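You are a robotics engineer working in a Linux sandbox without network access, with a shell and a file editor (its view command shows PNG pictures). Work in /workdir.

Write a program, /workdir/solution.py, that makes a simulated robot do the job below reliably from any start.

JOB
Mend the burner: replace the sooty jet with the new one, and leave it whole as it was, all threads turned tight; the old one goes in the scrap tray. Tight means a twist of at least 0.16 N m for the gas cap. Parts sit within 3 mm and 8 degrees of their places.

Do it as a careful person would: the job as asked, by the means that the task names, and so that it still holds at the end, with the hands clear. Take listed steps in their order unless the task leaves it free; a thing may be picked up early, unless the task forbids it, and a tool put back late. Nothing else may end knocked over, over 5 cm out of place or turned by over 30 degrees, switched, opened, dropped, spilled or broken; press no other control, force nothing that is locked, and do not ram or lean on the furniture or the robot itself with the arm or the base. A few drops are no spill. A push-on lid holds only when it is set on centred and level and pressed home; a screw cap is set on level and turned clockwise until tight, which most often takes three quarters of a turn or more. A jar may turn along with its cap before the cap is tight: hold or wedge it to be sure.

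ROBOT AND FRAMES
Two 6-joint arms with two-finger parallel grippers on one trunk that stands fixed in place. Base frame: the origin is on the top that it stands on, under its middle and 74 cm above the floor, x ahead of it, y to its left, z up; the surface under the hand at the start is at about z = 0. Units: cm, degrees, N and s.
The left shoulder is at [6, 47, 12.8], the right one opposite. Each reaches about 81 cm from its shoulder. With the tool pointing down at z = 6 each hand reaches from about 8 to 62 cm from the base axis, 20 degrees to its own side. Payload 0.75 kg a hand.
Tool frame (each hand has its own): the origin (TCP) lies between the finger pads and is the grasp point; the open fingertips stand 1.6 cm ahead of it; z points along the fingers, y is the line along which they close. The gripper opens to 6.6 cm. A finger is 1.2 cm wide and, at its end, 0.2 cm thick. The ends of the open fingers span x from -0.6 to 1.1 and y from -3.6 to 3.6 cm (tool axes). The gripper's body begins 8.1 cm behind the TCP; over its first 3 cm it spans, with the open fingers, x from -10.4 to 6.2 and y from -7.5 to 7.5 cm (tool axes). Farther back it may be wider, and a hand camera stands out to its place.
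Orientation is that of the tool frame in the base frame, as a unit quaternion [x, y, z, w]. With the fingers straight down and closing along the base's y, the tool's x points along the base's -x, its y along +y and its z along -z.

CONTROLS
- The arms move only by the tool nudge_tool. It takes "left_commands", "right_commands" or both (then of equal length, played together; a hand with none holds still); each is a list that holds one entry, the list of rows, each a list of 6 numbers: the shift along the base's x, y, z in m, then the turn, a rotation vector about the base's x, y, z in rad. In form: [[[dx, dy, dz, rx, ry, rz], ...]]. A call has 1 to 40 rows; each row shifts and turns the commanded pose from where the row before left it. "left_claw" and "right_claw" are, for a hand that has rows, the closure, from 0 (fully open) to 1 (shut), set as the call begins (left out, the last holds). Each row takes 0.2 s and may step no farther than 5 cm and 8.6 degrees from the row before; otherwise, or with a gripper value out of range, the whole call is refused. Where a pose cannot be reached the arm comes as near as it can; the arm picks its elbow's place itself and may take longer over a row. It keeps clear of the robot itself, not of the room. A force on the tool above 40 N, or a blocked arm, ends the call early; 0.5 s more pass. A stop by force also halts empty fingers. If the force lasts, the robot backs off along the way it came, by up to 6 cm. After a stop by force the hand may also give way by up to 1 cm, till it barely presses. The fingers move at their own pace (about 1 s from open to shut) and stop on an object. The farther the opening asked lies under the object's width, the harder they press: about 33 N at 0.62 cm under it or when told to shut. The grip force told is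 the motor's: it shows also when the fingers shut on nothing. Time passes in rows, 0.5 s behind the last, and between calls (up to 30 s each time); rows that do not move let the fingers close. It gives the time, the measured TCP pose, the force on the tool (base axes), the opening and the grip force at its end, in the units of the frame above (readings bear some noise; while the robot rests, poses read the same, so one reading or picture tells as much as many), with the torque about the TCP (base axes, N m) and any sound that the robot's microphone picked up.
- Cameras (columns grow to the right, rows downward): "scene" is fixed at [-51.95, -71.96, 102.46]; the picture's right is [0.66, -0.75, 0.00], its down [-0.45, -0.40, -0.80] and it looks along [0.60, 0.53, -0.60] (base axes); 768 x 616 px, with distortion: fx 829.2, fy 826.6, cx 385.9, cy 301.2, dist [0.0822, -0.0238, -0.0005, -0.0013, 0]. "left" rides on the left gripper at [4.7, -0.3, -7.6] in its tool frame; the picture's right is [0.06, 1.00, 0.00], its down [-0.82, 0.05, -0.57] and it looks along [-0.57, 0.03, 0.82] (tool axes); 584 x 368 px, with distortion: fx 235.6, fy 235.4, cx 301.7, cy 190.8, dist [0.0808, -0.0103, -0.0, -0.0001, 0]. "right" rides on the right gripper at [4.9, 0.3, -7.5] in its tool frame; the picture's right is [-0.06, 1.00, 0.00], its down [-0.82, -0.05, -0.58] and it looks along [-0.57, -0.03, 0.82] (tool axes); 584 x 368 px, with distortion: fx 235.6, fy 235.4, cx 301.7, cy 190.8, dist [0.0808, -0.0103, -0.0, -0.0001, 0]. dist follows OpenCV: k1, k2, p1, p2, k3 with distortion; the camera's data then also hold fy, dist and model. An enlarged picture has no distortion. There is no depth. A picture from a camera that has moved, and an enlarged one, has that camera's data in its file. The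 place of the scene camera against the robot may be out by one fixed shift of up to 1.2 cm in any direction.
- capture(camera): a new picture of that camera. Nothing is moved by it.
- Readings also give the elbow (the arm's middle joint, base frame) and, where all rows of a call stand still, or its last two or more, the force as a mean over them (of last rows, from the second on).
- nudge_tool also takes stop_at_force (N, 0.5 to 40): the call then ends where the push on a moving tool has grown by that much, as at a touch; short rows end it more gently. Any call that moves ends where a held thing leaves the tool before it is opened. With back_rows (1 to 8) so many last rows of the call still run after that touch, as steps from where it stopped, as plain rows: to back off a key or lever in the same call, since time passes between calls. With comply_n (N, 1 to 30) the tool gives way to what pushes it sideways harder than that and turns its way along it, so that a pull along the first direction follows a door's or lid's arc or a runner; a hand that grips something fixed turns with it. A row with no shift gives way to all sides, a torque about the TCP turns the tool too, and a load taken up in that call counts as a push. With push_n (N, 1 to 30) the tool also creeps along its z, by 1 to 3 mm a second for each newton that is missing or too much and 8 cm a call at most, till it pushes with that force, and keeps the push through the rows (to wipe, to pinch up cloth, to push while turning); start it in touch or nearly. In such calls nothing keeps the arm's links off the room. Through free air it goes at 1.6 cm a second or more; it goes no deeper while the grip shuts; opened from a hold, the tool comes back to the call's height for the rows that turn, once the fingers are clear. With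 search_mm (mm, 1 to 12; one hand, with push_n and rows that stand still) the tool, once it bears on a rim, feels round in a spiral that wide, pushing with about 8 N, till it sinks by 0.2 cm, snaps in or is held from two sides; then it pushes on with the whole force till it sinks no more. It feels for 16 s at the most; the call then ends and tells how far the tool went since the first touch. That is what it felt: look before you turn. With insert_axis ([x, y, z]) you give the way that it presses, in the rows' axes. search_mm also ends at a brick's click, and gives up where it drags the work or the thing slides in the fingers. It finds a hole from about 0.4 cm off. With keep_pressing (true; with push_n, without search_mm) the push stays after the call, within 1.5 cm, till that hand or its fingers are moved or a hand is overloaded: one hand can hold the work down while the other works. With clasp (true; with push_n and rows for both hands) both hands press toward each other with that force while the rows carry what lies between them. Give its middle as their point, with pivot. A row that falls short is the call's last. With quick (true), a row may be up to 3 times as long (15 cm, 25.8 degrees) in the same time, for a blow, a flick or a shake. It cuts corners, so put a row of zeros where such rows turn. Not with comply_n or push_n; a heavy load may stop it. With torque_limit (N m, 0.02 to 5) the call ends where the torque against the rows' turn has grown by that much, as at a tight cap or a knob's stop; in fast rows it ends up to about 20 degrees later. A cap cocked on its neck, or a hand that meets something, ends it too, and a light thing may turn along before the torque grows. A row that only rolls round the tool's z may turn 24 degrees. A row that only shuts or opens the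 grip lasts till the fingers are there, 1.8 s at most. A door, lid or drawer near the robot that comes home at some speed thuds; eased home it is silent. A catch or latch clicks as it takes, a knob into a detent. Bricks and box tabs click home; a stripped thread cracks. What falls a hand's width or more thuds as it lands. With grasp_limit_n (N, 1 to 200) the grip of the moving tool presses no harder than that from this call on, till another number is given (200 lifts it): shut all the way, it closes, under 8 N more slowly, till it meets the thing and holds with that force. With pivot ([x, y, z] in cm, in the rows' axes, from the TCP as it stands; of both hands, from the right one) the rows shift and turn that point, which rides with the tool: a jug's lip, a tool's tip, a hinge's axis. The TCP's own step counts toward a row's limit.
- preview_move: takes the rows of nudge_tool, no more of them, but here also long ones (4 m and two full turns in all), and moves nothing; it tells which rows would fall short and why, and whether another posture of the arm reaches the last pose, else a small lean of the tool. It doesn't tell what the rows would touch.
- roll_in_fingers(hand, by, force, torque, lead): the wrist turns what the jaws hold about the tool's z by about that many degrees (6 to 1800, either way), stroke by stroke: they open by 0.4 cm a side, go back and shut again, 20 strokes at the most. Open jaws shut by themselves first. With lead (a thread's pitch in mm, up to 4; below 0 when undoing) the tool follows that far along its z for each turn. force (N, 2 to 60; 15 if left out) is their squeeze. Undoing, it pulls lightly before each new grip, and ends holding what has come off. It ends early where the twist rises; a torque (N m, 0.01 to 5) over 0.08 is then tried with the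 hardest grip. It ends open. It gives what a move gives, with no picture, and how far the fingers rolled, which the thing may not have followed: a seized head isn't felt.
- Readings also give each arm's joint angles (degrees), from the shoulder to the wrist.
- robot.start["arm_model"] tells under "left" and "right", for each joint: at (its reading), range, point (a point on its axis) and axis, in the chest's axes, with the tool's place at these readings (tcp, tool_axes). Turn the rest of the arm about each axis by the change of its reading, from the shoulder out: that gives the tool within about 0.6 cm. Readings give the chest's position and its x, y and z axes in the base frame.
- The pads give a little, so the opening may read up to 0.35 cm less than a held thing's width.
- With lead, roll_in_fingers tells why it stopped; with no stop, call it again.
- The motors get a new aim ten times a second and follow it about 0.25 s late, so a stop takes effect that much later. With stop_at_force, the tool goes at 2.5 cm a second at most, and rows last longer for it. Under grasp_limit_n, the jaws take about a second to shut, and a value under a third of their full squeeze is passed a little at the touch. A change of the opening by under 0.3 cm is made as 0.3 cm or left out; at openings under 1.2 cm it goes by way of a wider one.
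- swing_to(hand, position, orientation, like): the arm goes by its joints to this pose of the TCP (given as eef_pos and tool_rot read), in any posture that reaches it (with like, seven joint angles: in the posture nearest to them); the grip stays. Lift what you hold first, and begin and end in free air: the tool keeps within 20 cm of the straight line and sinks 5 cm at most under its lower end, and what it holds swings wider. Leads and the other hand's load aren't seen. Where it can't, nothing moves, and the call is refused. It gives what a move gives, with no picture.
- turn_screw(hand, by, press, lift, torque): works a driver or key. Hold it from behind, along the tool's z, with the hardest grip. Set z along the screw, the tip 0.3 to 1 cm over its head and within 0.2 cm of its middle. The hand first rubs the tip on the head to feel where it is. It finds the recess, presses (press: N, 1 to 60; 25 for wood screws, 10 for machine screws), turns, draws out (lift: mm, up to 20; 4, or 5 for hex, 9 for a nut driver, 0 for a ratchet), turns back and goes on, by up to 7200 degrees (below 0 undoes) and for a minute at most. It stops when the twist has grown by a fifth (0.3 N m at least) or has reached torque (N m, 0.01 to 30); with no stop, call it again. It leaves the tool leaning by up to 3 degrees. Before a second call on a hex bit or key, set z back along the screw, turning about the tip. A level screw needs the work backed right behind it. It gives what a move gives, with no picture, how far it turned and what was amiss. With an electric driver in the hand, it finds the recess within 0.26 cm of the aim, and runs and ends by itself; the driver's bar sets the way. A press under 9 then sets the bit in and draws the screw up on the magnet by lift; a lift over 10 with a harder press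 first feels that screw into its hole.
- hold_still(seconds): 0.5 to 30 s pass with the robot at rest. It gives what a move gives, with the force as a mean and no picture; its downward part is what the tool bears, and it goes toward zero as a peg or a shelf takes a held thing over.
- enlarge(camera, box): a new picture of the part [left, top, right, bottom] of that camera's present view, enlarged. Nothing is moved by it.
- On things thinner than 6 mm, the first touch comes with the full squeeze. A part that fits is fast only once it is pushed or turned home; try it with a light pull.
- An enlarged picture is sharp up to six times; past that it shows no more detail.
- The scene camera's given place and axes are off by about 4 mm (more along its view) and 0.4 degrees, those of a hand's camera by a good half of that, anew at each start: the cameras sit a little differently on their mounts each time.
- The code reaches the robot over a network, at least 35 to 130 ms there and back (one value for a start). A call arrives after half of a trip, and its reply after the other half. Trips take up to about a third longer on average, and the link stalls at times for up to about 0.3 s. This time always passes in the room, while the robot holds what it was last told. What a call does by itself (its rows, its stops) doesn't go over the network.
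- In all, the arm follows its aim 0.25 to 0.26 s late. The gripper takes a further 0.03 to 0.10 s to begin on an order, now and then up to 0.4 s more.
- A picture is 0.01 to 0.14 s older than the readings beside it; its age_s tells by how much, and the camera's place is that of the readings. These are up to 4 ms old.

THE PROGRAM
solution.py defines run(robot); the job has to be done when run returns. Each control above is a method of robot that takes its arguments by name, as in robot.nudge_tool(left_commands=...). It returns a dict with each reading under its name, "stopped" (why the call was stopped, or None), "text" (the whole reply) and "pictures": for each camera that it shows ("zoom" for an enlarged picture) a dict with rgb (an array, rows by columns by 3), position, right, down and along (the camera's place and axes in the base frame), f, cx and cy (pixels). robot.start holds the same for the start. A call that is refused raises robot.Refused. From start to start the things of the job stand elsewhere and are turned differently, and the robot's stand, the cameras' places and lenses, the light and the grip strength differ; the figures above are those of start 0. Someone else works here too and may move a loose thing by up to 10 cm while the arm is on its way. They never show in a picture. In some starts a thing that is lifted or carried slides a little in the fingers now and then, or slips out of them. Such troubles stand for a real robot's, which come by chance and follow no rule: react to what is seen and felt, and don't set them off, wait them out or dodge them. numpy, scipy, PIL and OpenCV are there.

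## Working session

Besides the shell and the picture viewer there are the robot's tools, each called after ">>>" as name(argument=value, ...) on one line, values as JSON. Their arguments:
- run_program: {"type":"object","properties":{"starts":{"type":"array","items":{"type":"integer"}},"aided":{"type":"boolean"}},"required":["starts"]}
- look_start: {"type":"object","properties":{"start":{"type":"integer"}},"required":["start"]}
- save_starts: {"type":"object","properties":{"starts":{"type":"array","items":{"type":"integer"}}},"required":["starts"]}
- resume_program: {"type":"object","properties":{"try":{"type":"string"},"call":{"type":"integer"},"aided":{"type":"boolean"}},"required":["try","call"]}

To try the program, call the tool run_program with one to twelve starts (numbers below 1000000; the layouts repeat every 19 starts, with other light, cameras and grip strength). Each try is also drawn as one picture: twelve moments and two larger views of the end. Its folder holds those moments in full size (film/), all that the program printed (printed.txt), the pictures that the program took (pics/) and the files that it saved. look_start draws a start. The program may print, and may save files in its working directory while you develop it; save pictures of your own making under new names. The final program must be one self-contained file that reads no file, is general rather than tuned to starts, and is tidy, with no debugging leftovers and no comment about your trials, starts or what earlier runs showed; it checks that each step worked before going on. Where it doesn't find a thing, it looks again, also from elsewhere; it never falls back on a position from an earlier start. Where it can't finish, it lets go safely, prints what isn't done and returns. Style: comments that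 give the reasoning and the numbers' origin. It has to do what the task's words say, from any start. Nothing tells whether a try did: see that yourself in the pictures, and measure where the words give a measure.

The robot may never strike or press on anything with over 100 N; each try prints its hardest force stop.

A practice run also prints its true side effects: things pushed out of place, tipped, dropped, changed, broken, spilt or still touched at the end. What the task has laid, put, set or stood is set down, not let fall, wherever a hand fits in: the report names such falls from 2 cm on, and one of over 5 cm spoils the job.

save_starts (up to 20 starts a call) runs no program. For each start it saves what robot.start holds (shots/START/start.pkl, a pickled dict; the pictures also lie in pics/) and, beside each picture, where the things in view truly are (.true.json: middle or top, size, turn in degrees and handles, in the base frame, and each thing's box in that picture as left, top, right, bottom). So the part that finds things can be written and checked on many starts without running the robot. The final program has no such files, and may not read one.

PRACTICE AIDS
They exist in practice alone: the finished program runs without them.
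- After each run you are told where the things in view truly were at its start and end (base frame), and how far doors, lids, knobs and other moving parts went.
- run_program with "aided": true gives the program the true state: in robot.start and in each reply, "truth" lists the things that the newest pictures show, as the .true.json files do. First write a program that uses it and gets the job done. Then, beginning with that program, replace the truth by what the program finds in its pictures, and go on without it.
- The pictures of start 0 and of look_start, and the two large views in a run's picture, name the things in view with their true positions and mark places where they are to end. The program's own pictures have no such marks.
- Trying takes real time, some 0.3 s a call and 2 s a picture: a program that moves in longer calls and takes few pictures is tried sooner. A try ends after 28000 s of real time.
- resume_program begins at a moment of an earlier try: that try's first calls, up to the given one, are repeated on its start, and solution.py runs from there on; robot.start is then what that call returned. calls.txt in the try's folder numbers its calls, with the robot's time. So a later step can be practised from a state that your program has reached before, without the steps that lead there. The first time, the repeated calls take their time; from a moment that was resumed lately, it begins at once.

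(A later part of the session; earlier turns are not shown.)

View /workdir/my/m0.png

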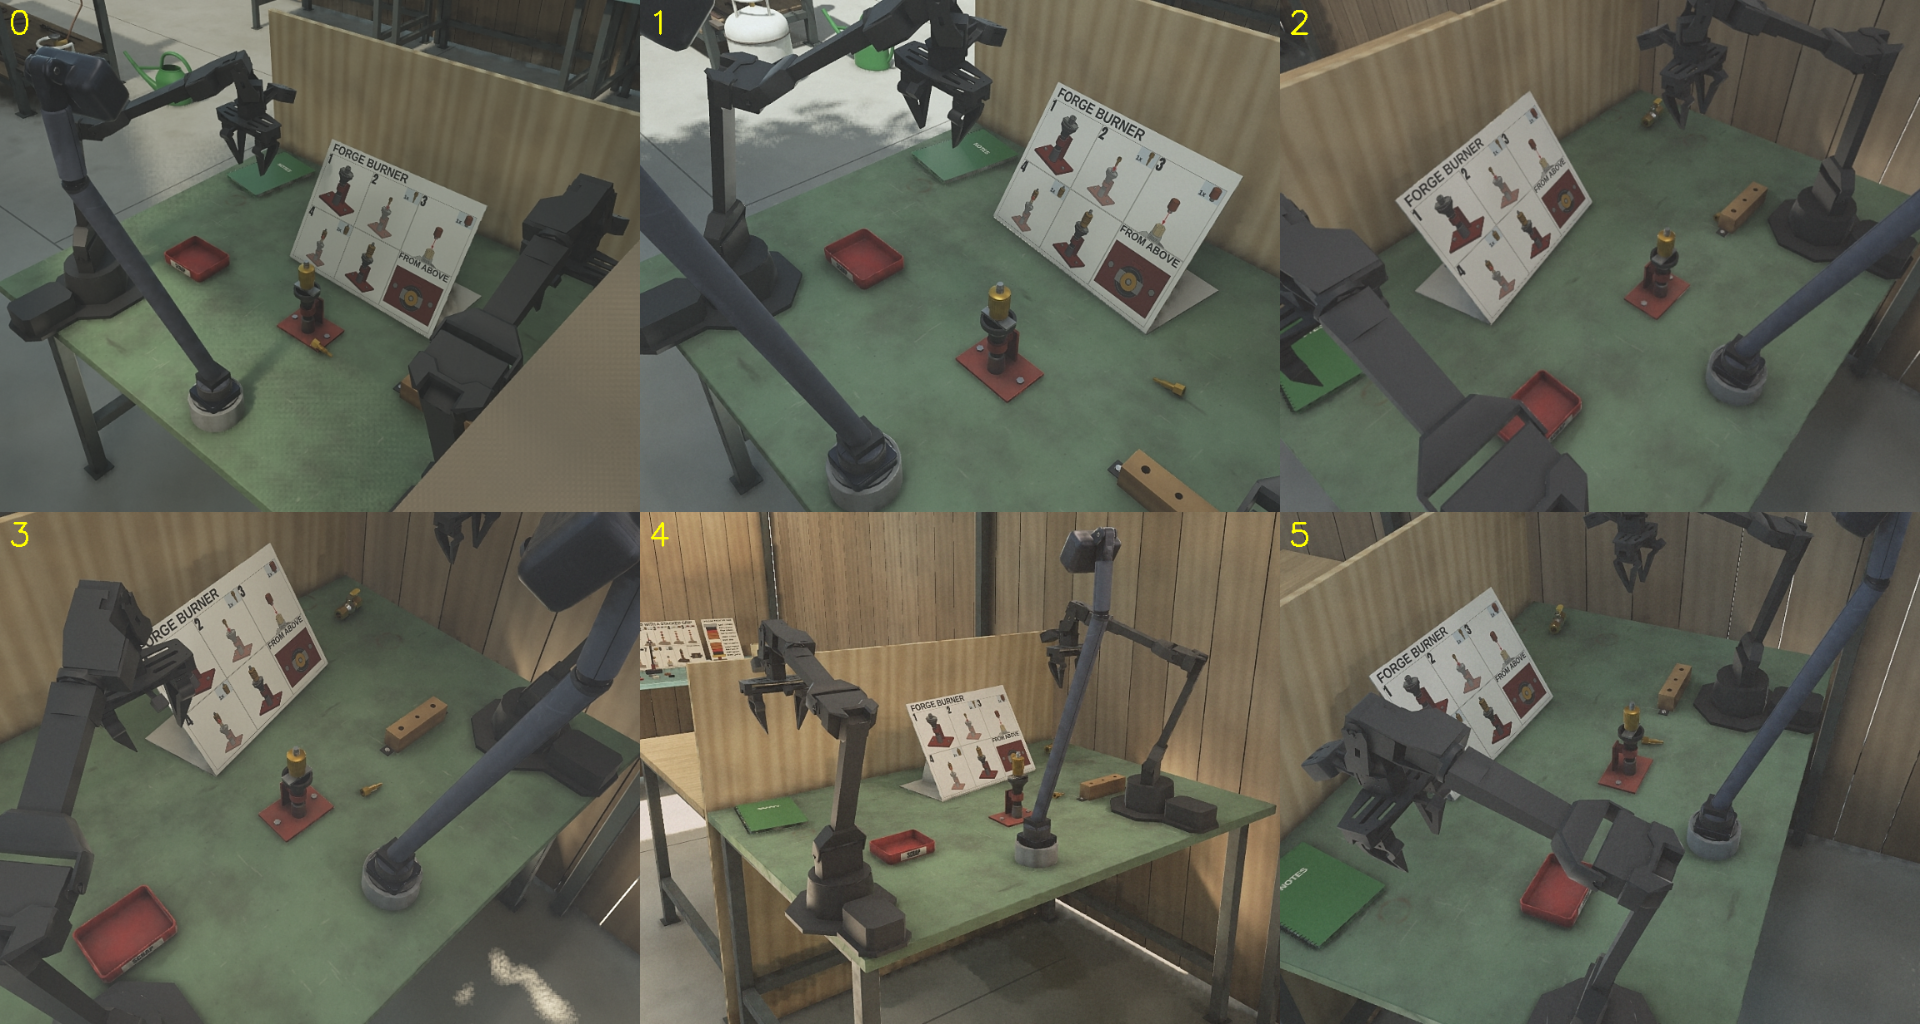

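View /workdir/my/m6.png

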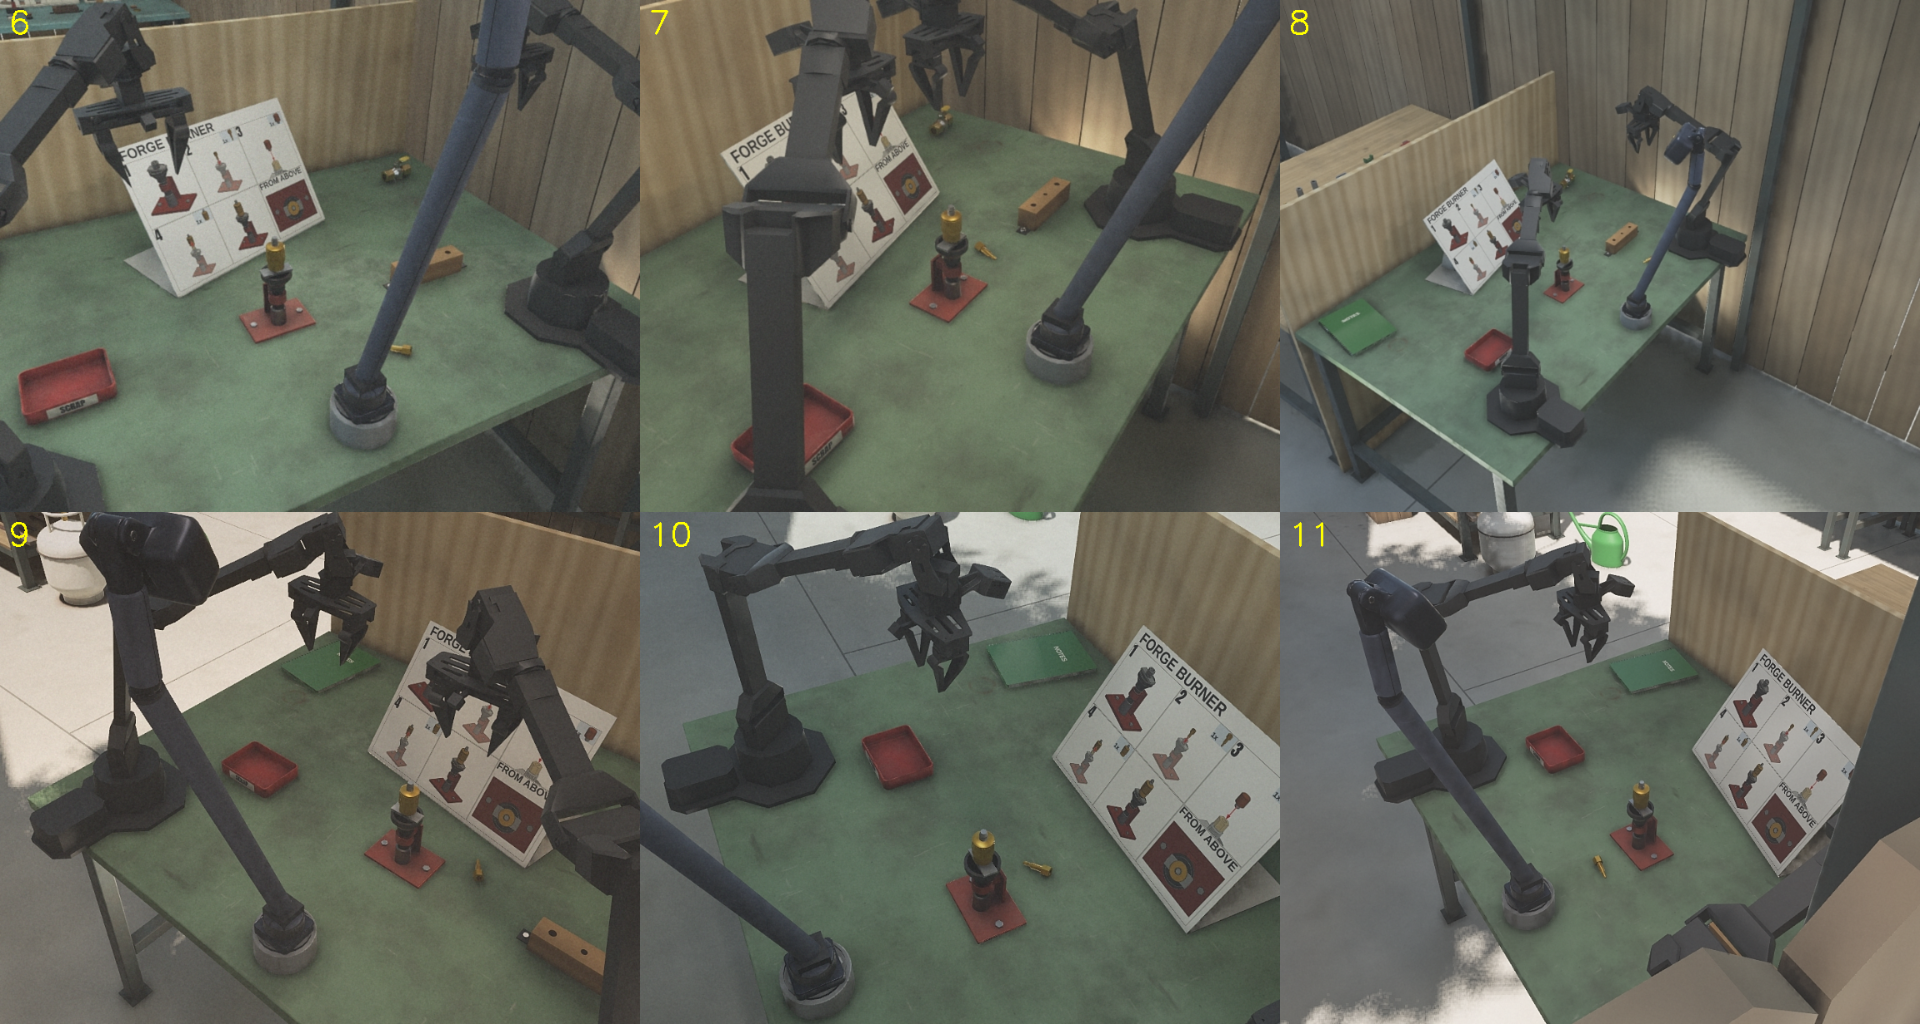

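View /workdir/my/m12.png

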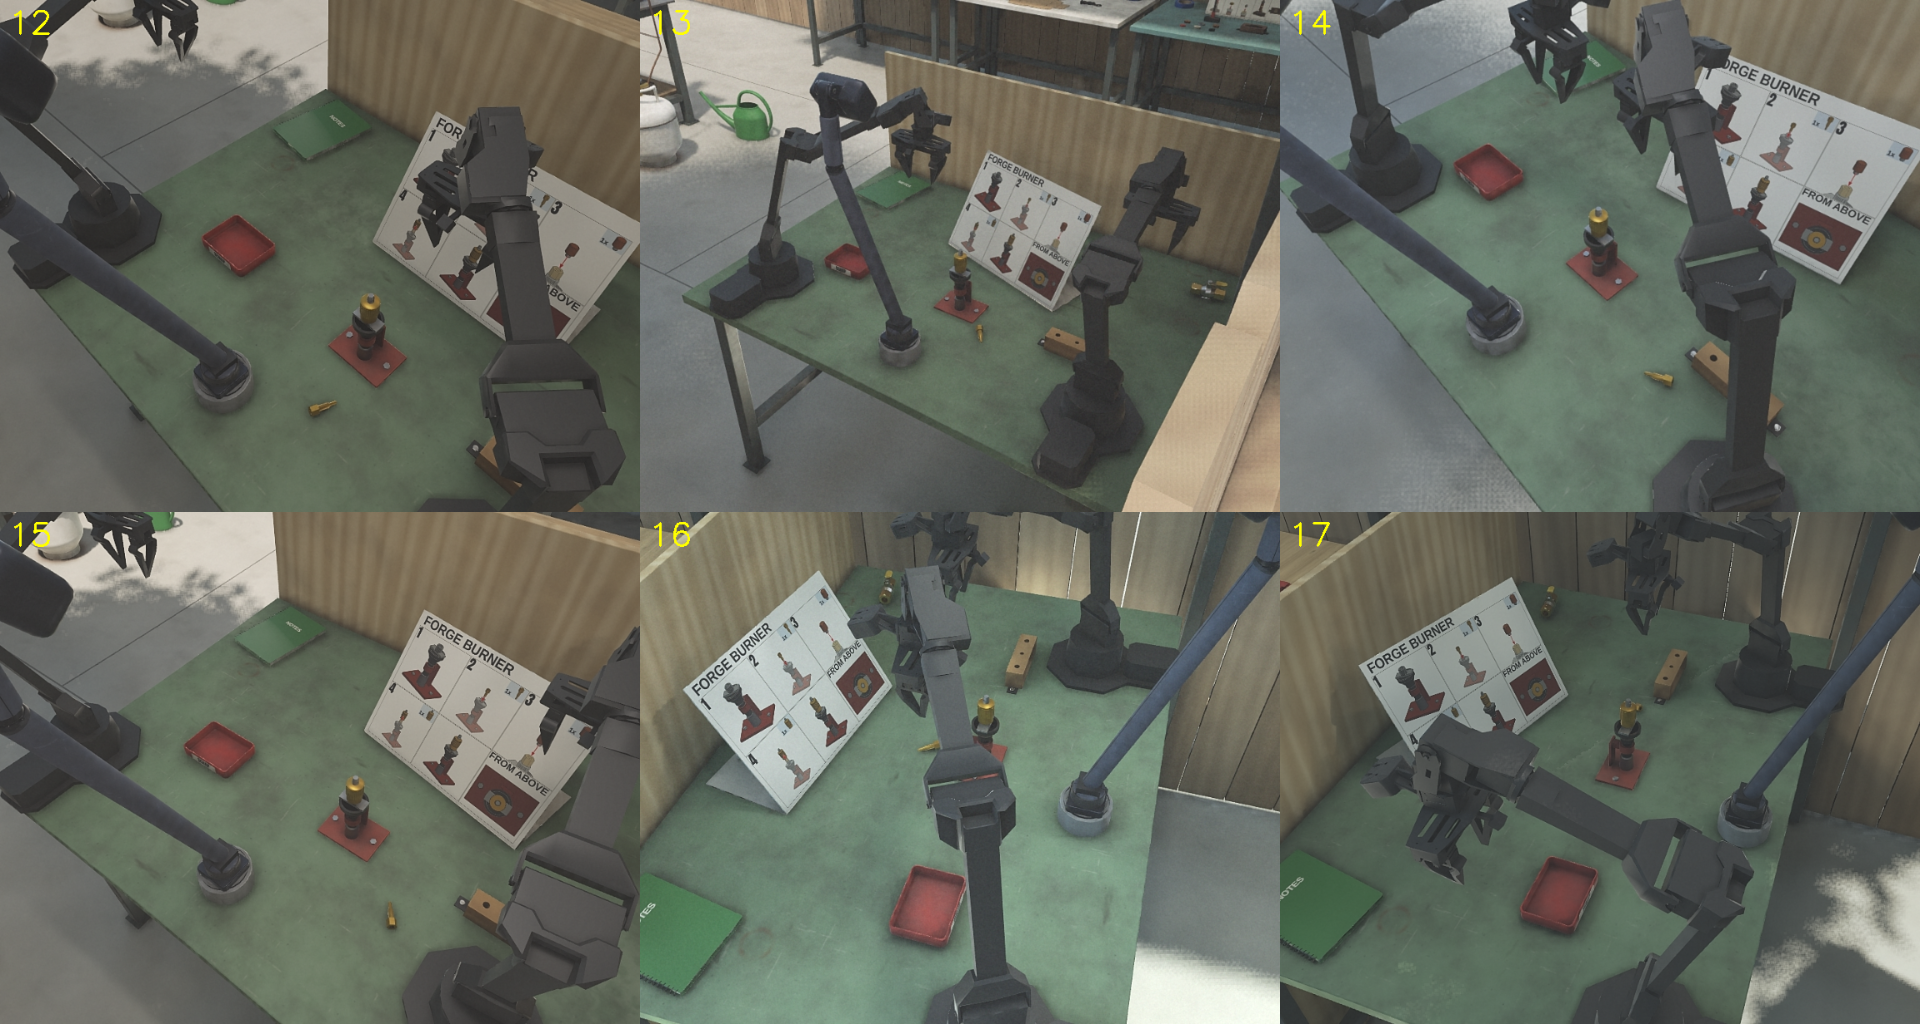

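```bash
cd /workdir; cat > solution.py <<'E'
def run(robot):
    for box in ([420,90,730,410],[460,120,570,220],[530,150,640,260],[610,180,725,300],[425,185,530,290],[485,225,590,330],[535,265,665,400],[370,330,500,490],[400,330,465,410],[605,440,665,490],[550,520,700,616]):
        r=robot.enlarge(camera="scene",box=box)
        print(box,{k:(v if k!='rgb' else v.shape) for k,v in r['pictures']['zoom'].items()})
    print(r['text']); print(r.keys())
    print(robot.start['truth'])
    print([a for a in dir(robot)])
E
```

```text
(no output)
```

>>> run_program(starts=[1], aided=true)

```text
start 1: the program ran to its end; ended at 1 s after 11 calls; force stops 0; side effects: none; picture: runs/003_start1/film.png
truly, at the start (base frame, cm): new jet middle [44.5, -18.5, 0.6], turned -82.0 degrees; gas cap middle [27.0, 2.0, 15.8], turned -90.0 degrees; scrap tray top [27.0, 38.0, 0.4], turned -90.0 degrees; scrap tray middle [27.0, 38.0, 1.4], turned -90.0 degrees; leaflet middle [63.1, 10.3, 13.3], turned -96.0 degrees
truly, at the end (base frame, cm): new jet middle [44.5, -18.5, 0.6], turned -82.0 degrees; gas cap middle [27.0, 2.0, 15.8], turned -90.0 degrees; scrap tray top [27.0, 38.0, 0.4], turned -90.0 degrees; scrap tray middle [27.0, 38.0, 1.4], turned -90.0 degrees; leaflet middle [63.1, 10.3, 13.3], turned -96.0 degrees
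 ]), 'down': array([-0.424 , -0.4667, -0.7762]), 'along': array([ 0.5219,  0.5745, -0.6305]), 'f': 3643.0, 'cx': -584.2, 'cy': 164.6, 'age_s': 0.11, 'rgb': (614, 768, 3)}
[370, 330, 500, 490] {'position': array([-26.25, -47.93,  84.05]), 'right': array([ 0.7401, -0.6724,  0.    ]), 'down': array([-0.424 , -0.4667, -0.7762]), 'along': array([ 0.5219,  0.5745, -0.6305]), 'f': 3078.3, 'cx': 195.3, 'cy': -111.1, 'age_s': 0.113, 'rgb': (614, 768, 3)}
[400, 330, 465, 410] {'position': array([-26.25, -47.93,  84.05]), 'right': array([ 0.7401, -0.6724,  0.    ]), 'down': array([-0.424 , -0.4667, -0.7762]), 'along': array([ 0.5219,  0.5745, -0.6305]), 'f': 6134.6, 'cx': 26.9, 'cy': -221.2, 'age_s': 0.126, 'rgb': (614, 768, 3)}
[605, 440, 665, 490] {'position': array([-26.25, -47.93,  84.05]), 'right': array([ 0.7401, -0.6724,  0.    ]), 'down': array([-0.424 , -0.4667, -0.7762]), 'along': array([ 0.5219,  0.5745, -0.6305]), 'f': 9849.6, 'cx': -2652.4, 'cy': -1695.5, 'age_s': 0.106, 'rgb': (614, 768, 3)}
[550, 520, 700, 616] {'position': array([-26.25, -47.93,  84.05]), 'right': array([ 0.7401, -0.6724,  0.    ]), 'down': array([-0.424 , -0.4667, -0.7762]), 'along': array([ 0.5219,  0.5745, -0.6305]), 'f': 4170.0, 'cx': -843.9, 'cy': -1020.5, 'age_s': 0.119, 'rgb': (614, 768, 3)}
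5.21 times; it has an f, cx and cy of its own
dict_keys(['stopped', 'text', '5.21 times; it has an f, cx and cy of its own', 'truth', 'pictures'])
[{'name': 'new jet', 'centre': [44.5, -18.5, 0.6], 'size': [1.6, 1.8, 5.0], 'yaw': -82.0, 'tilt': 81, 'foot_top_z': [-0.5, 1.8]}, {'name': 'gas cap', 'centre': [27.0, 2.0, 15.8], 'size': [3.2, 3.2, 6.1], 'yaw': -90.0, 'tilt': 0, 'foot_top_z': [12.7, 18.8]}, {'name': 'scrap tray', 'top': [27.0, 38.0, 0.4], 'size': [12.4, 9.4], 'yaw': -90.0}, {'name': 'scrap tray', 'centre': [27.0, 38.0, 1.4], 'size': [13.0, 10.0, 2.8], 'yaw': -90.0, 'tilt': 0, 'foot_top_z': [0.0, 2.8]}, {'name': 'leaflet', 'centre': [63.1, 10.3, 13.3], 'size': [42.0, 19.3, 26.5], 'yaw': -96.0, 'tilt': 0, 'foot_top_z': [0.0, 26.5]}]
['Refused', '__class__', '__delattr__', '__dict__', '__dir__', '__doc__', '__eq__', '__firstlineno__', '__format__', '__ge__', '__getattr__', '__getattribute__', '__getstate__', '__gt__', '__hash__', '__init__', '__init_subclass__', '__le__', '__lt__', '__module__', '__ne__', '__new__', '__reduce__', '__reduce_ex__', '__repr__', '__setattr__', '__sizeof__', '__static_attributes__', '__str__', '__subclasshook__', '__weakref__', '_answer', '_n', 'start']
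```

```bash
cd /workdir; ls -R runs/003_start1; cat runs/003_start1/calls.txt; python3 -c "
import cv2,glob,numpy as np
f=sorted(glob.glob('runs/003_start1/pics/*zoom*.png'))
ims=[cv2.resize(cv2.imread(x),(640,512)) for x in f]
cv2.imwrite('my/a.png',np.vstack([np.hstack(ims[1:4]),np.hstack(ims[4:7])]))
cv2.imwrite('my/b.png',np.vstack([np.hstack(ims[7:9]),np.hstack(ims[9:11])]))
"
```

```text
runs/003_start1:
calls.txt
film
film.png
pics
printed.txt
solution.py

runs/003_start1/film:
00_0s.png
01_0s.png
02_0s.png
03_0s.png
04_0s.png
05_0s.png
06_1s.png
07_1s.png
08_1s.png
09_1s.png
10_1s.png
11_1s.png

runs/003_start1/pics:
000_left.json
000_left.png
000_right.json
000_right.png
000_scene.json
000_scene.png
001_zoom.json
001_zoom.png
002_zoom.json
002_zoom.png
003_zoom.json
003_zoom.png
004_zoom.json
004_zoom.png
005_zoom.json
005_zoom.png
006_zoom.json
006_zoom.png
007_zoom.json
007_zoom.png
008_zoom.json
008_zoom.png
009_zoom.json
009_zoom.png
010_zoom.json
010_zoom.png
011_zoom.json
011_zoom.png
1 0.1 s enlarge
2 0.1 s enlarge
3 0.2 s enlarge
4 0.3 s enlarge
5 0.4 s enlarge
6 0.5 s enlarge
7 0.5 s enlarge
8 0.6 s enlarge
9 0.7 s enlarge
10 0.8 s enlarge
11 0.8 s enlarge
```

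View /workdir/my/a.png

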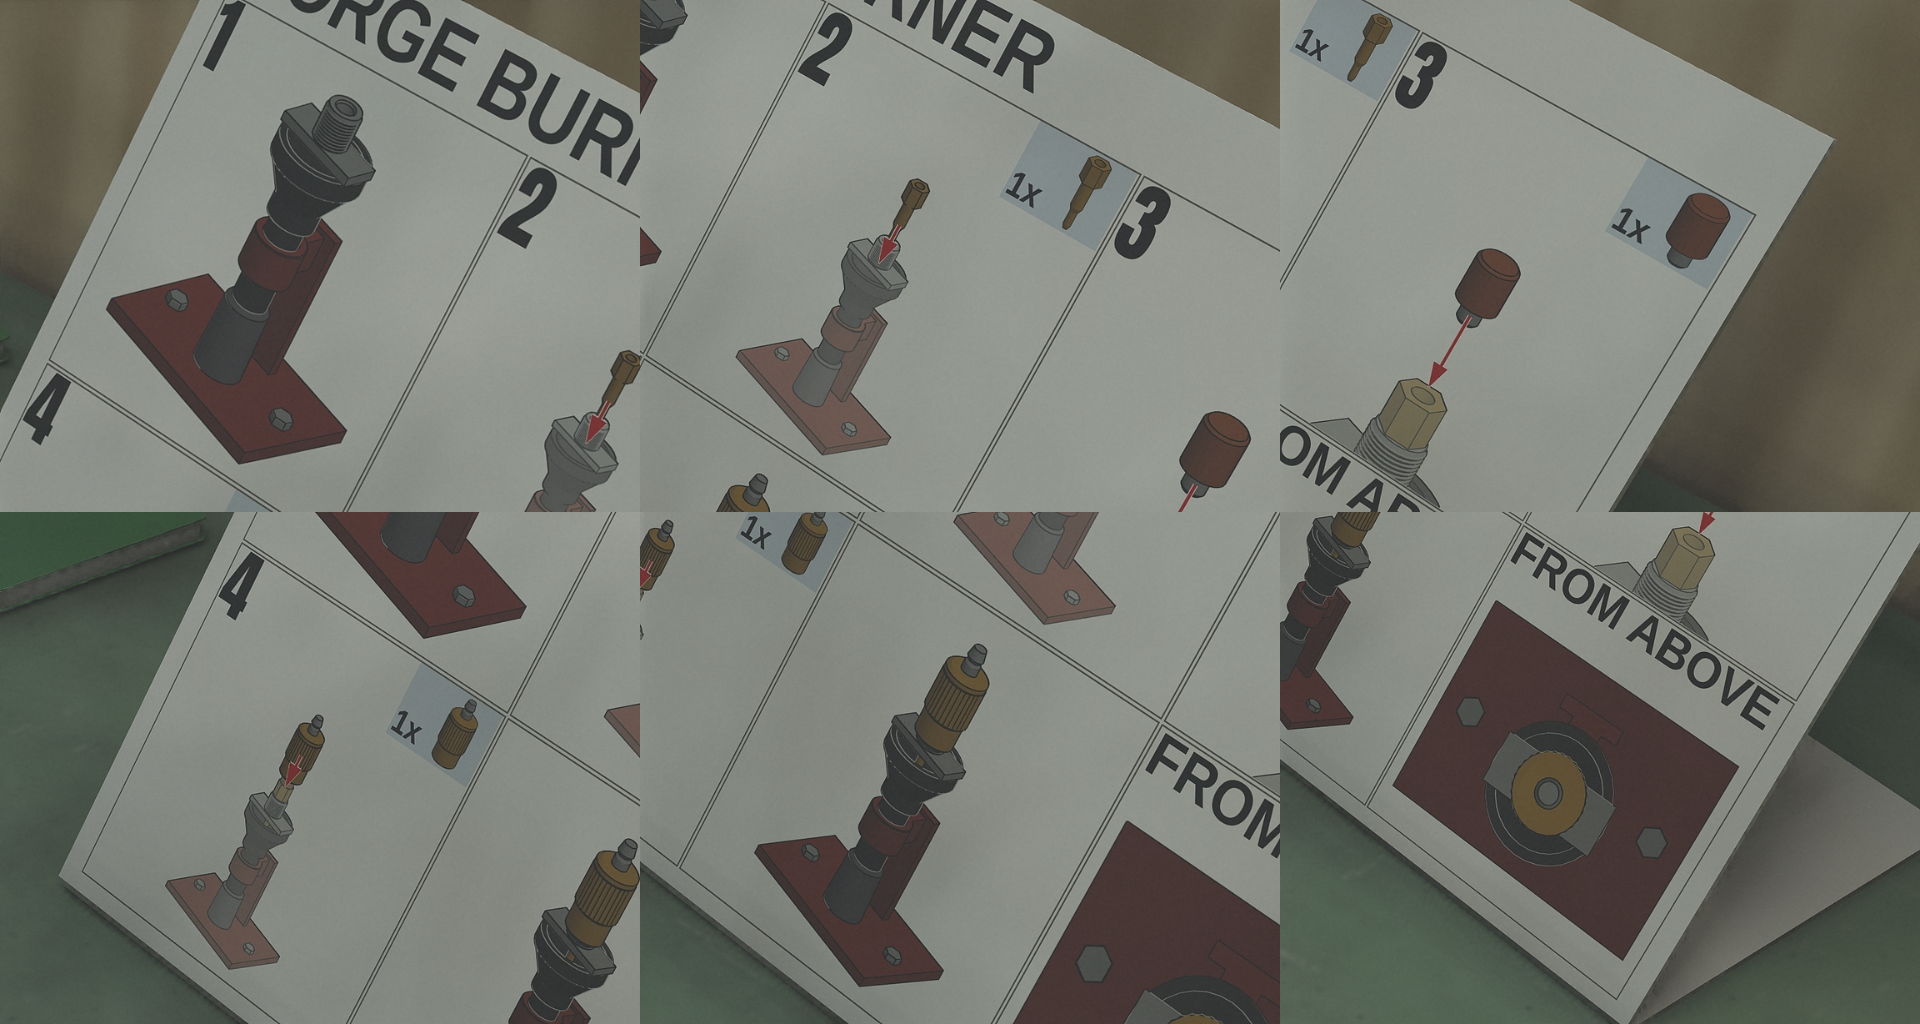

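View /workdir/my/b.png

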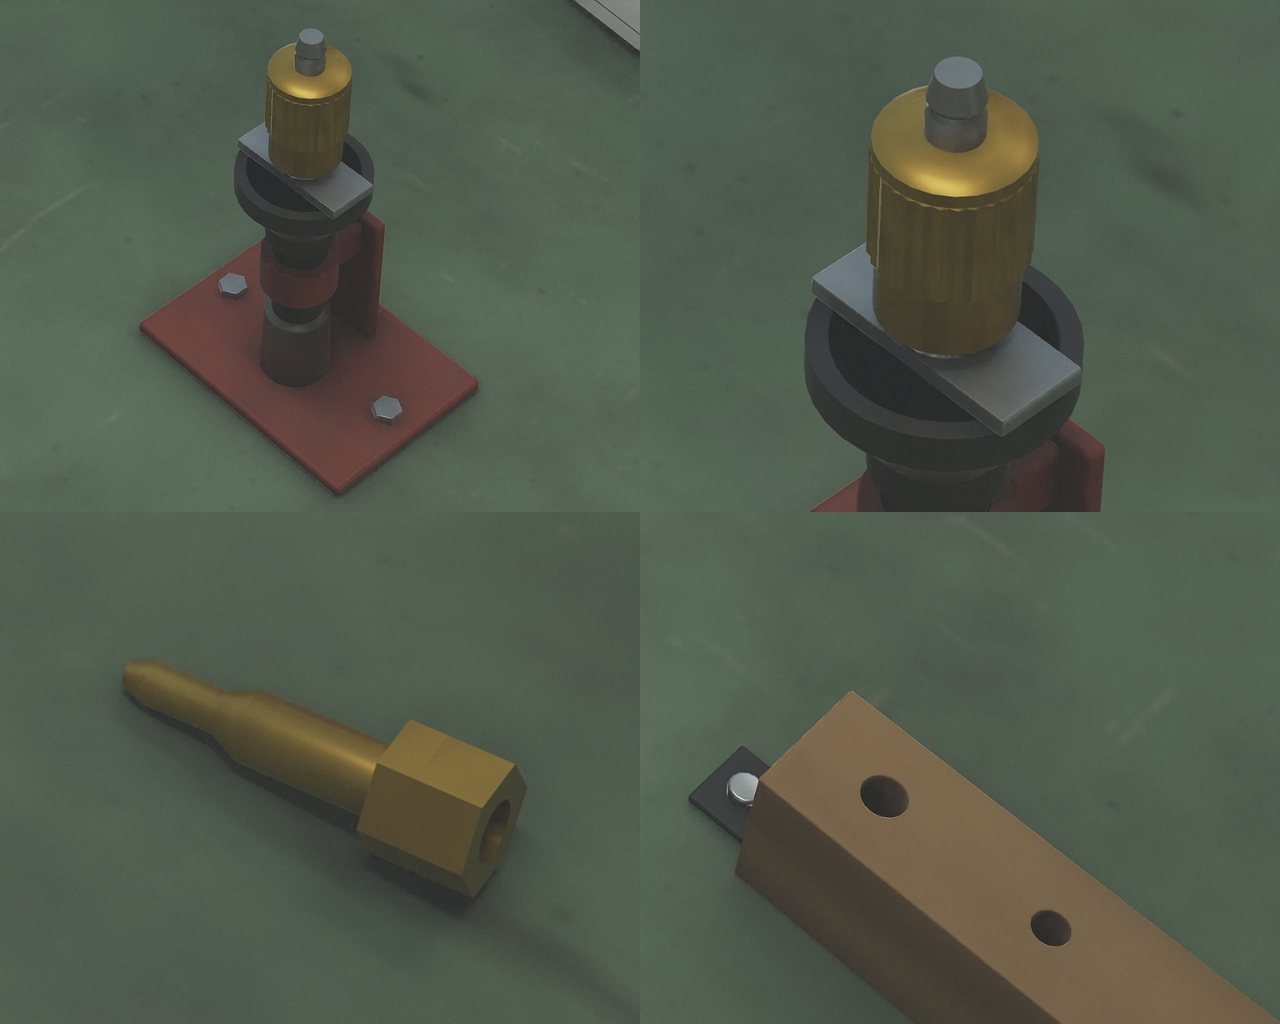

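```bash
cd /workdir
cat > my/base0.py <<'E'
import numpy as np, pickle
from scipy.spatial.transform import Rotation as Rot
np.set_printoptions(precision=2,suppress=True,linewidth=200)
def pose(r,h): return np.array(r[h+'_eef_pos']),Rot.from_quat(r[h+'_tool_rot'])
def down(yaw): return Rot.from_euler('z',yaw,degrees=True)*Rot.from_quat([0,1,0,0])
class A:
    def __init__(s,robot,h): s.robot=robot; s.h=h; s.r=robot.start
    def step(s,d,w=(0,0,0),n=None,still=0,**k):
        d=np.array(d,float); w=np.array(w,float)
        n=n or max(1,int(np.ceil(max(np.linalg.norm(d)/3,np.degrees(np.linalg.norm(w))/7))))
        rows=[list(d/100/n)+list(w/n)]*n+[[0.]*6]*still
        s.r=s.robot.nudge_tool(**{s.h+'_commands':[[[float(x) for x in r] for r in rows]]},**k)
        return s.r
    def go(s,p,R,it=1,**k):
        for i in range(it):
            q,Q=pose(s.r,s.h)
            s.step(np.array(p)-q,(R*Q.inv()).as_rotvec(),**k)
            q,Q=pose(s.r,s.h)
            print('go',np.array(p),'err',q-p,np.degrees((Q*R.inv()).as_rotvec()),'F',s.r[s.h+'_contact_force'],s.r['stopped'],s.r['time_s'])
def truth(r,name):
    for t in r.get('truth',[]):
        if t['name']==name and 'centre' in t: return t
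E
cat my/base0.py > solution.py; cat >> solution.py <<'E'
def run(robot):
    a=A(robot,'right')
    c=np.array(truth(robot.start,'gas cap')['centre'])
    a.go([c[0],c[1],26],down(0),it=4)
    print(a.r['text']); print(list(a.r['pictures']))
    for ax in range(3):
        for sg in (1,-1):
            for i in range(6):
                q,Q=pose(a.r,'right')
                d=np.zeros(3); d[ax]=.1*sg
                a.step(d)
                q2,Q2=pose(a.r,'right')
                print(d,q2-q,np.degrees((Q2*Q.inv()).as_rotvec()),a.r['right_contact_force'],a.r['time_s'])
    robot.capture(camera='right')
    a.go([c[0],c[1],21],down(0),it=3)
    robot.capture(camera='right')
    robot.enlarge(camera='right',box=[200,120,400,280])
    robot.capture(camera='scene')
E
```

```text
(no output)
```

>>> run_program(starts=[12], aided=true)

```text
start 12: the program ran to its end; ended at 37 s after 47 calls; force stops 0; side effects: none; picture: runs/004_start12/film.png
truly, at the start (base frame, cm): new jet middle [9.3, -15.1, 0.6], turned 160.0 degrees; gas cap middle [22.0, -13.0, 15.8], turned -90.0 degrees; scrap tray top [22.0, 23.0, 0.4], turned -90.0 degrees; leaflet middle [52.6, -16.8, 13.3], turned -91.0 degrees; scrap tray middle [22.0, 23.0, 1.4], turned -90.0 degrees
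truly, at the end (base frame, cm): new jet middle [9.3, -15.1, 0.6], turned 160.0 degrees; gas cap middle [22.0, -13.0, 15.8], turned -90.0 degrees; scrap tray top [22.0, 23.0, 0.4], turned -90.0 degrees; leaflet middle [52.6, -16.8, 13.3], turned -91.0 degrees; scrap tray middle [22.0, 23.0, 1.4], turned -90.0 degrees
   0.11] [-8.5, -14.7, -10.1] 9.1
[-0.1  0.   0. ] [0.01 0.01 0.01] [0. 0. 0.] [-5.2, -10.0, -8.5] 10.0
[-0.1  0.   0. ] [0.   0.01 0.01] [0. 0. 0.] [-4.0, -8.3, -5.4] 10.8
[-0.1  0.   0. ] [0.   0.01 0.  ] [0. 0. 0.] [-0.7, -2.7, -1.2] 11.6
[-0.1  0.   0. ] [-0.08  0.04  0.01] [0. 0. 0.] [-1.0, -3.7, -2.0] 12.4
[-0.1  0.   0. ] [-0.1   0.03 -0.01] [0. 0. 0.] [1.5, 0.9, 1.0] 13.3
[-0.1  0.   0. ] [-0.02  0.   -0.01] [0. 0. 0.] [2.8, 3.2, 3.8] 14.1
[0.  0.1 0. ] [-0.09  0.06 -0.01] [-0.   -0.   -0.11] [-0.3, -2.7, -1.3] 14.9
[0.  0.1 0. ] [-0.03  0.01  0.  ] [0. 0. 0.] [-2.7, -8.3, -5.2] 15.7
[0.  0.1 0. ] [-0.01  0.01  0.  ] [0. 0. 0.] [-3.2, -7.8, -4.5] 16.6
[0.  0.1 0. ] [-0.06  0.08  0.01] [0. 0. 0.] [-4.6, -11.1, -7.6] 17.4
[0.  0.1 0. ] [ 0.    0.03 -0.09] [-0.11  0.11 -0.  ] [-5.9, -13.5, -8.7] 18.2
[0.  0.1 0. ] [0.03 0.1  0.01] [ 0.11  0.   -0.  ] [-5.3, -15.2, -11.0] 19.0
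[ 0.  -0.1  0. ] [-0.04  0.09  0.03] [ 0.11 -0.11  0.  ] [-2.7, -7.7, -4.4] 19.9
[ 0.  -0.1  0. ] [0.   0.01 0.  ] [0. 0. 0.] [-0.3, 0.2, -0.2] 20.7
[ 0.  -0.1  0. ] [ 0.   -0.01  0.  ] [0. 0. 0.] [0.8, -0.1, 1.4] 21.5
[ 0.  -0.1  0. ] [-0.01  0.   -0.01] [-0.11 -0.    0.  ] [3.5, 8.3, 6.4] 22.3
[ 0.  -0.1  0. ] [ 0.02 -0.06 -0.05] [-0.11  0.11 -0.  ] [3.4, 9.9, 6.8] 23.1
[ 0.  -0.1  0. ] [-0.04 -0.08 -0.16] [-0.23  0.11  0.  ] [4.9, 11.1, 7.9] 24.0
[0.  0.  0.1] [ 0.02 -0.03 -0.01] [-0.11 -0.    0.  ] [2.4, 8.3, 4.7] 24.8
[0.  0.  0.1] [ 0.02 -0.02 -0.01] [0. 0. 0.] [0.4, 4.3, -0.2] 25.6
[0.  0.  0.1] [ 0.01 -0.04  0.02] [0. 0. 0.] [2.1, 6.0, 0.5] 26.4
[0.  0.  0.1] [-0.04 -0.06 -0.01] [-0.34  0.11  0.  ] [-2.0, -3.2, -6.4] 27.3
[0.  0.  0.1] [-0.05 -0.11  0.02] [-0.11  0.11 -0.  ] [-4.1, -7.1, -10.1] 28.1
[0.  0.  0.1] [-0.02 -0.05  0.05] [-0.11  0.11 -0.  ] [-3.5, -7.0, -9.7] 28.9
[ 0.   0.  -0.1] [0.03 0.03 0.05] [ 0.11  0.   -0.  ] [-2.1, -1.9, -4.4] 29.8
[ 0.   0.  -0.1] [0.01 0.   0.02] [0. 0. 0.] [-1.0, -1.5, -2.9] 30.6
[ 0.   0.  -0.1] [0.01 0.02 0.01] [ 0.11 -0.11  0.  ] [1.1, 4.4, 2.5] 31.4
[ 0.   0.  -0.1] [0.04 0.05 0.  ] [0. 0. 0.] [2.7, 7.9, 5.4] 32.2
[ 0.   0.  -0.1] [ 0.02  0.04 -0.05] [ 0.23 -0.11 -0.  ] [3.6, 11.4, 8.6] 33.0
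[ 0.   0.  -0.1] [0.01 0.02 0.  ] [0. 0. 0.] [3.1, 8.5, 7.2] 33.9
go [ 22. -13.  21.] err [-0.01  0.04 -0.47] [-1.03  0.34  0.11] F [7.1, 16.7, 5.9] None 35.0
go [ 22. -13.  21.] err [ 0.    0.01 -0.11] [ 0.   -0.11  0.11] F [6.8, 15.2, 4.9] None 35.8
go [ 22. -13.  21.] err [-0.06  0.01 -0.06] [0.34 0.   0.  ] F [5.6, 14.1, 2.6] None 36.6
```

```bash
cd /workdir; d=$(ls -d runs/* | tail -1); cat $d/printed.txt; ls $d/pics | tail -12
```

```text
go [ 22. -13.  26.] err [ 0.03 -0.04  0.43] [ 0.46 -0.34  0.23] F [3.0, 2.7, 7.6] None 1.6
go [ 22. -13.  26.] err [-0.03 -0.07  0.01] [ 0.11 -0.23 -0.23] F [2.4, 3.5, 8.2] None 2.5
go [ 22. -13.  26.] err [-0.07 -0.04 -0.06] [ 0.   -0.11 -0.23] F [-0.1, -2.7, 1.7] None 3.3
go [ 22. -13.  26.] err [-0.06  0.02 -0.34] [-0.34  0.11  0.  ] F [-4.4, -12.4, -7.9] None 4.1
time_s: 4.1
left_eef_pos: [30.1, 46.97, 33.69]
left_tool_rot: [0.0, 1.0, 0.0, -0.003]
left_contact_force: [0.1, -1.1, 0.0]
left_ft_torque: [0.03, 0.05, 0.05]
left_opening: 6.6
left_finger_force: 0.0
left_joint angles: [0.1, -18.5, 0.0, 88.0, 0.0, 111.0, 0.1]
left_elbow: [2.1, 47.01, 43.1]
right_eef_pos: [21.94, -12.98, 25.66]
right_tool_rot: [0.0, 1.0, -0.003, -0.001]
right_contact_force: [-4.4, -12.4, -7.9]
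right_ft_torque: [0.4, -0.18, -0.02]
right_opening: 6.6
right_finger_force: 0.1
right_joint angles: [64.9, 3.7, 0.0, 79.9, -0.1, 96.8, 64.9]
right_elbow: [9.3, -39.79, 42.4]
right joints allow a turn about the tool's z of: [110.0, -240.0]
chest position: [-0.02, 0.0, 12.8]
chest axes: [[1.0, 0.0, 0.0], [0.0, 1.0, 0.0], [0.0, 0.0, 1.0]]
[]
[0.1 0.  0. ] [0.01 0.   0.01] [0.   0.   0.11] [-5.0, -10.7, -6.9] 4.9
[0.1 0.  0. ] [ 0.1   0.   -0.04] [-0.11  0.12  0.23] [-7.0, -11.9, -7.9] 5.8
[0.1 0.  0. ] [ 0.05 -0.02  0.01] [-0.    0.11 -0.12] [-4.9, -9.1, -7.2] 6.7
[0.1 0.  0. ] [ 0.03 -0.04  0.02] [0. 0. 0.] [-8.2, -14.7, -10.5] 7.5
[0.1 0.  0. ] [ 0.06  0.01 -0.03] [0. 0. 0.] [-7.9, -14.6, -11.0] 8.3
[0.1 0.  0. ] [0.17 0.03 0.03] [0.   0.   0.11] [-8.5, -14.7, -10.1] 9.1
[-0.1  0.   0. ] [0.01 0.01 0.01] [0. 0. 0.] [-5.2, -10.0, -8.5] 10.0
[-0.1  0.   0. ] [0.   0.01 0.01] [0. 0. 0.] [-4.0, -8.3, -5.4] 10.8
[-0.1  0.   0. ] [0.   0.01 0.  ] [0. 0. 0.] [-0.7, -2.7, -1.2] 11.6
[-0.1  0.   0. ] [-0.08  0.04  0.01] [0. 0. 0.] [-1.0, -3.7, -2.0] 12.4
[-0.1  0.   0. ] [-0.1   0.03 -0.01] [0. 0. 0.] [1.5, 0.9, 1.0] 13.3
[-0.1  0.   0. ] [-0.02  0.   -0.01] [0. 0. 0.] [2.8, 3.2, 3.8] 14.1
[0.  0.1 0. ] [-0.09  0.06 -0.01] [-0.   -0.   -0.11] [-0.3, -2.7, -1.3] 14.9
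[0.  0.1 0. ] [-0.03  0.01  0.  ] [0. 0. 0.] [-2.7, -8.3, -5.2] 15.7
[0.  0.1 0. ] [-0.01  0.01  0.  ] [0. 0. 0.] [-3.2, -7.8, -4.5] 16.6
[0.  0.1 0. ] [-0.06  0.08  0.01] [0. 0. 0.] [-4.6, -11.1, -7.6] 17.4
[0.  0.1 0. ] [ 0.    0.03 -0.09] [-0.11  0.11 -0.  ] [-5.9, -13.5, -8.7] 18.2
[0.  0.1 0. ] [0.03 0.1  0.01] [ 0.11  0.   -0.  ] [-5.3, -15.2, -11.0] 19.0
[ 0.  -0.1  0. ] [-0.04  0.09  0.03] [ 0.11 -0.11  0.  ] [-2.7, -7.7, -4.4] 19.9
[ 0.  -0.1  0. ] [0.   0.01 0.  ] [0. 0. 0.] [-0.3, 0.2, -0.2] 20.7
[ 0.  -0.1  0. ] [ 0.   -0.01  0.  ] [0. 0. 0.] [0.8, -0.1, 1.4] 21.5
[ 0.  -0.1  0. ] [-0.01  0.   -0.01] [-0.11 -0.    0.  ] [3.5, 8.3, 6.4] 22.3
[ 0.  -0.1  0. ] [ 0.02 -0.06 -0.05] [-0.11  0.11 -0.  ] [3.4, 9.9, 6.8] 23.1
[ 0.  -0.1  0. ] [-0.04 -0.08 -0.16] [-0.23  0.11  0.  ] [4.9, 11.1, 7.9] 24.0
[0.  0.  0.1] [ 0.02 -0.03 -0.01] [-0.11 -0.    0.  ] [2.4, 8.3, 4.7] 24.8
[0.  0.  0.1] [ 0.02 -0.02 -0.01] [0. 0. 0.] [0.4, 4.3, -0.2] 25.6
[0.  0.  0.1] [ 0.01 -0.04  0.02] [0. 0. 0.] [2.1, 6.0, 0.5] 26.4
[0.  0.  0.1] [-0.04 -0.06 -0.01] [-0.34  0.11  0.  ] [-2.0, -3.2, -6.4] 27.3
[0.  0.  0.1] [-0.05 -0.11  0.02] [-0.11  0.11 -0.  ] [-4.1, -7.1, -10.1] 28.1
[0.  0.  0.1] [-0.02 -0.05  0.05] [-0.11  0.11 -0.  ] [-3.5, -7.0, -9.7] 28.9
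[ 0.   0.  -0.1] [0.03 0.03 0.05] [ 0.11  0.   -0.  ] [-2.1, -1.9, -4.4] 29.8
[ 0.   0.  -0.1] [0.01 0.   0.02] [0. 0. 0.] [-1.0, -1.5, -2.9] 30.6
[ 0.   0.  -0.1] [0.01 0.02 0.01] [ 0.11 -0.11  0.  ] [1.1, 4.4, 2.5] 31.4
[ 0.   0.  -0.1] [0.04 0.05 0.  ] [0. 0. 0.] [2.7, 7.9, 5.4] 32.2
[ 0.   0.  -0.1] [ 0.02  0.04 -0.05] [ 0.23 -0.11 -0.  ] [3.6, 11.4, 8.6] 33.0
[ 0.   0.  -0.1] [0.01 0.02 0.  ] [0. 0. 0.] [3.1, 8.5, 7.2] 33.9
go [ 22. -13.  21.] err [-0.01  0.04 -0.47] [-1.03  0.34  0.11] F [7.1, 16.7, 5.9] None 35.0
go [ 22. -13.  21.] err [ 0.    0.01 -0.11] [ 0.   -0.11  0.11] F [6.8, 15.2, 4.9] None 35.8
go [ 22. -13.  21.] err [-0.06  0.01 -0.06] [0.34 0.   0.  ] F [5.6, 14.1, 2.6] None 36.6
000_right.json
000_right.png
000_scene.json
000_scene.png
046_right.json
046_right.png
051_right.json
051_right.png
052_zoom.json
052_zoom.png
053_scene.json
053_scene.png
```

```bash
cd /workdir; cat > my/tile.py <<'E'
import sys,cv2,numpy as np
def tile(ims,cols,w,out):
    hs=[int(i.shape[0]*w/i.shape[1]) for i in ims]; h=max(hs)
    T=np.zeros((h*((len(ims)+cols-1)//cols),w*cols,3),np.uint8)
    for k,i in enumerate(ims):
        T[k//cols*h:k//cols*h+hs[k],k%cols*w:k%cols*w+w]=cv2.resize(i,(w,hs[k]),interpolation=cv2.INTER_AREA if i.shape[1]>w else cv2.INTER_CUBIC)
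    cv2.imwrite(out,T)
if __name__=='__main__':
    ims=[]
    for f in sys.argv[3:]:
        i=cv2.imread(f); cv2.putText(i,f.split('/')[-1][:-4],(4,16),0,.5,(0,255,255),1); ims.append(i)
    tile(ims,int(sys.argv[1]),int(sys.argv[2]),'/workdir/my/t.png')
E
d=$(ls -d runs/* | tail -1); python3 my/tile.py 2 640 $d/pics/046_right.png $d/pics/051_right.png $d/pics/052_zoom.png $d/pics/053_scene.png; cat $d/pics/052_zoom.json
```

```text
{"position": [17.15, -12.73, 28.53], "right": [0.0597, 0.9982, 0.0074], "down": [0.8174, -0.0531, 0.5736], "along": [0.5729, -0.0282, -0.8191], "f": 552.8, "cx": 295.8, "cy": 164.9, "age_s": 0.018}
```

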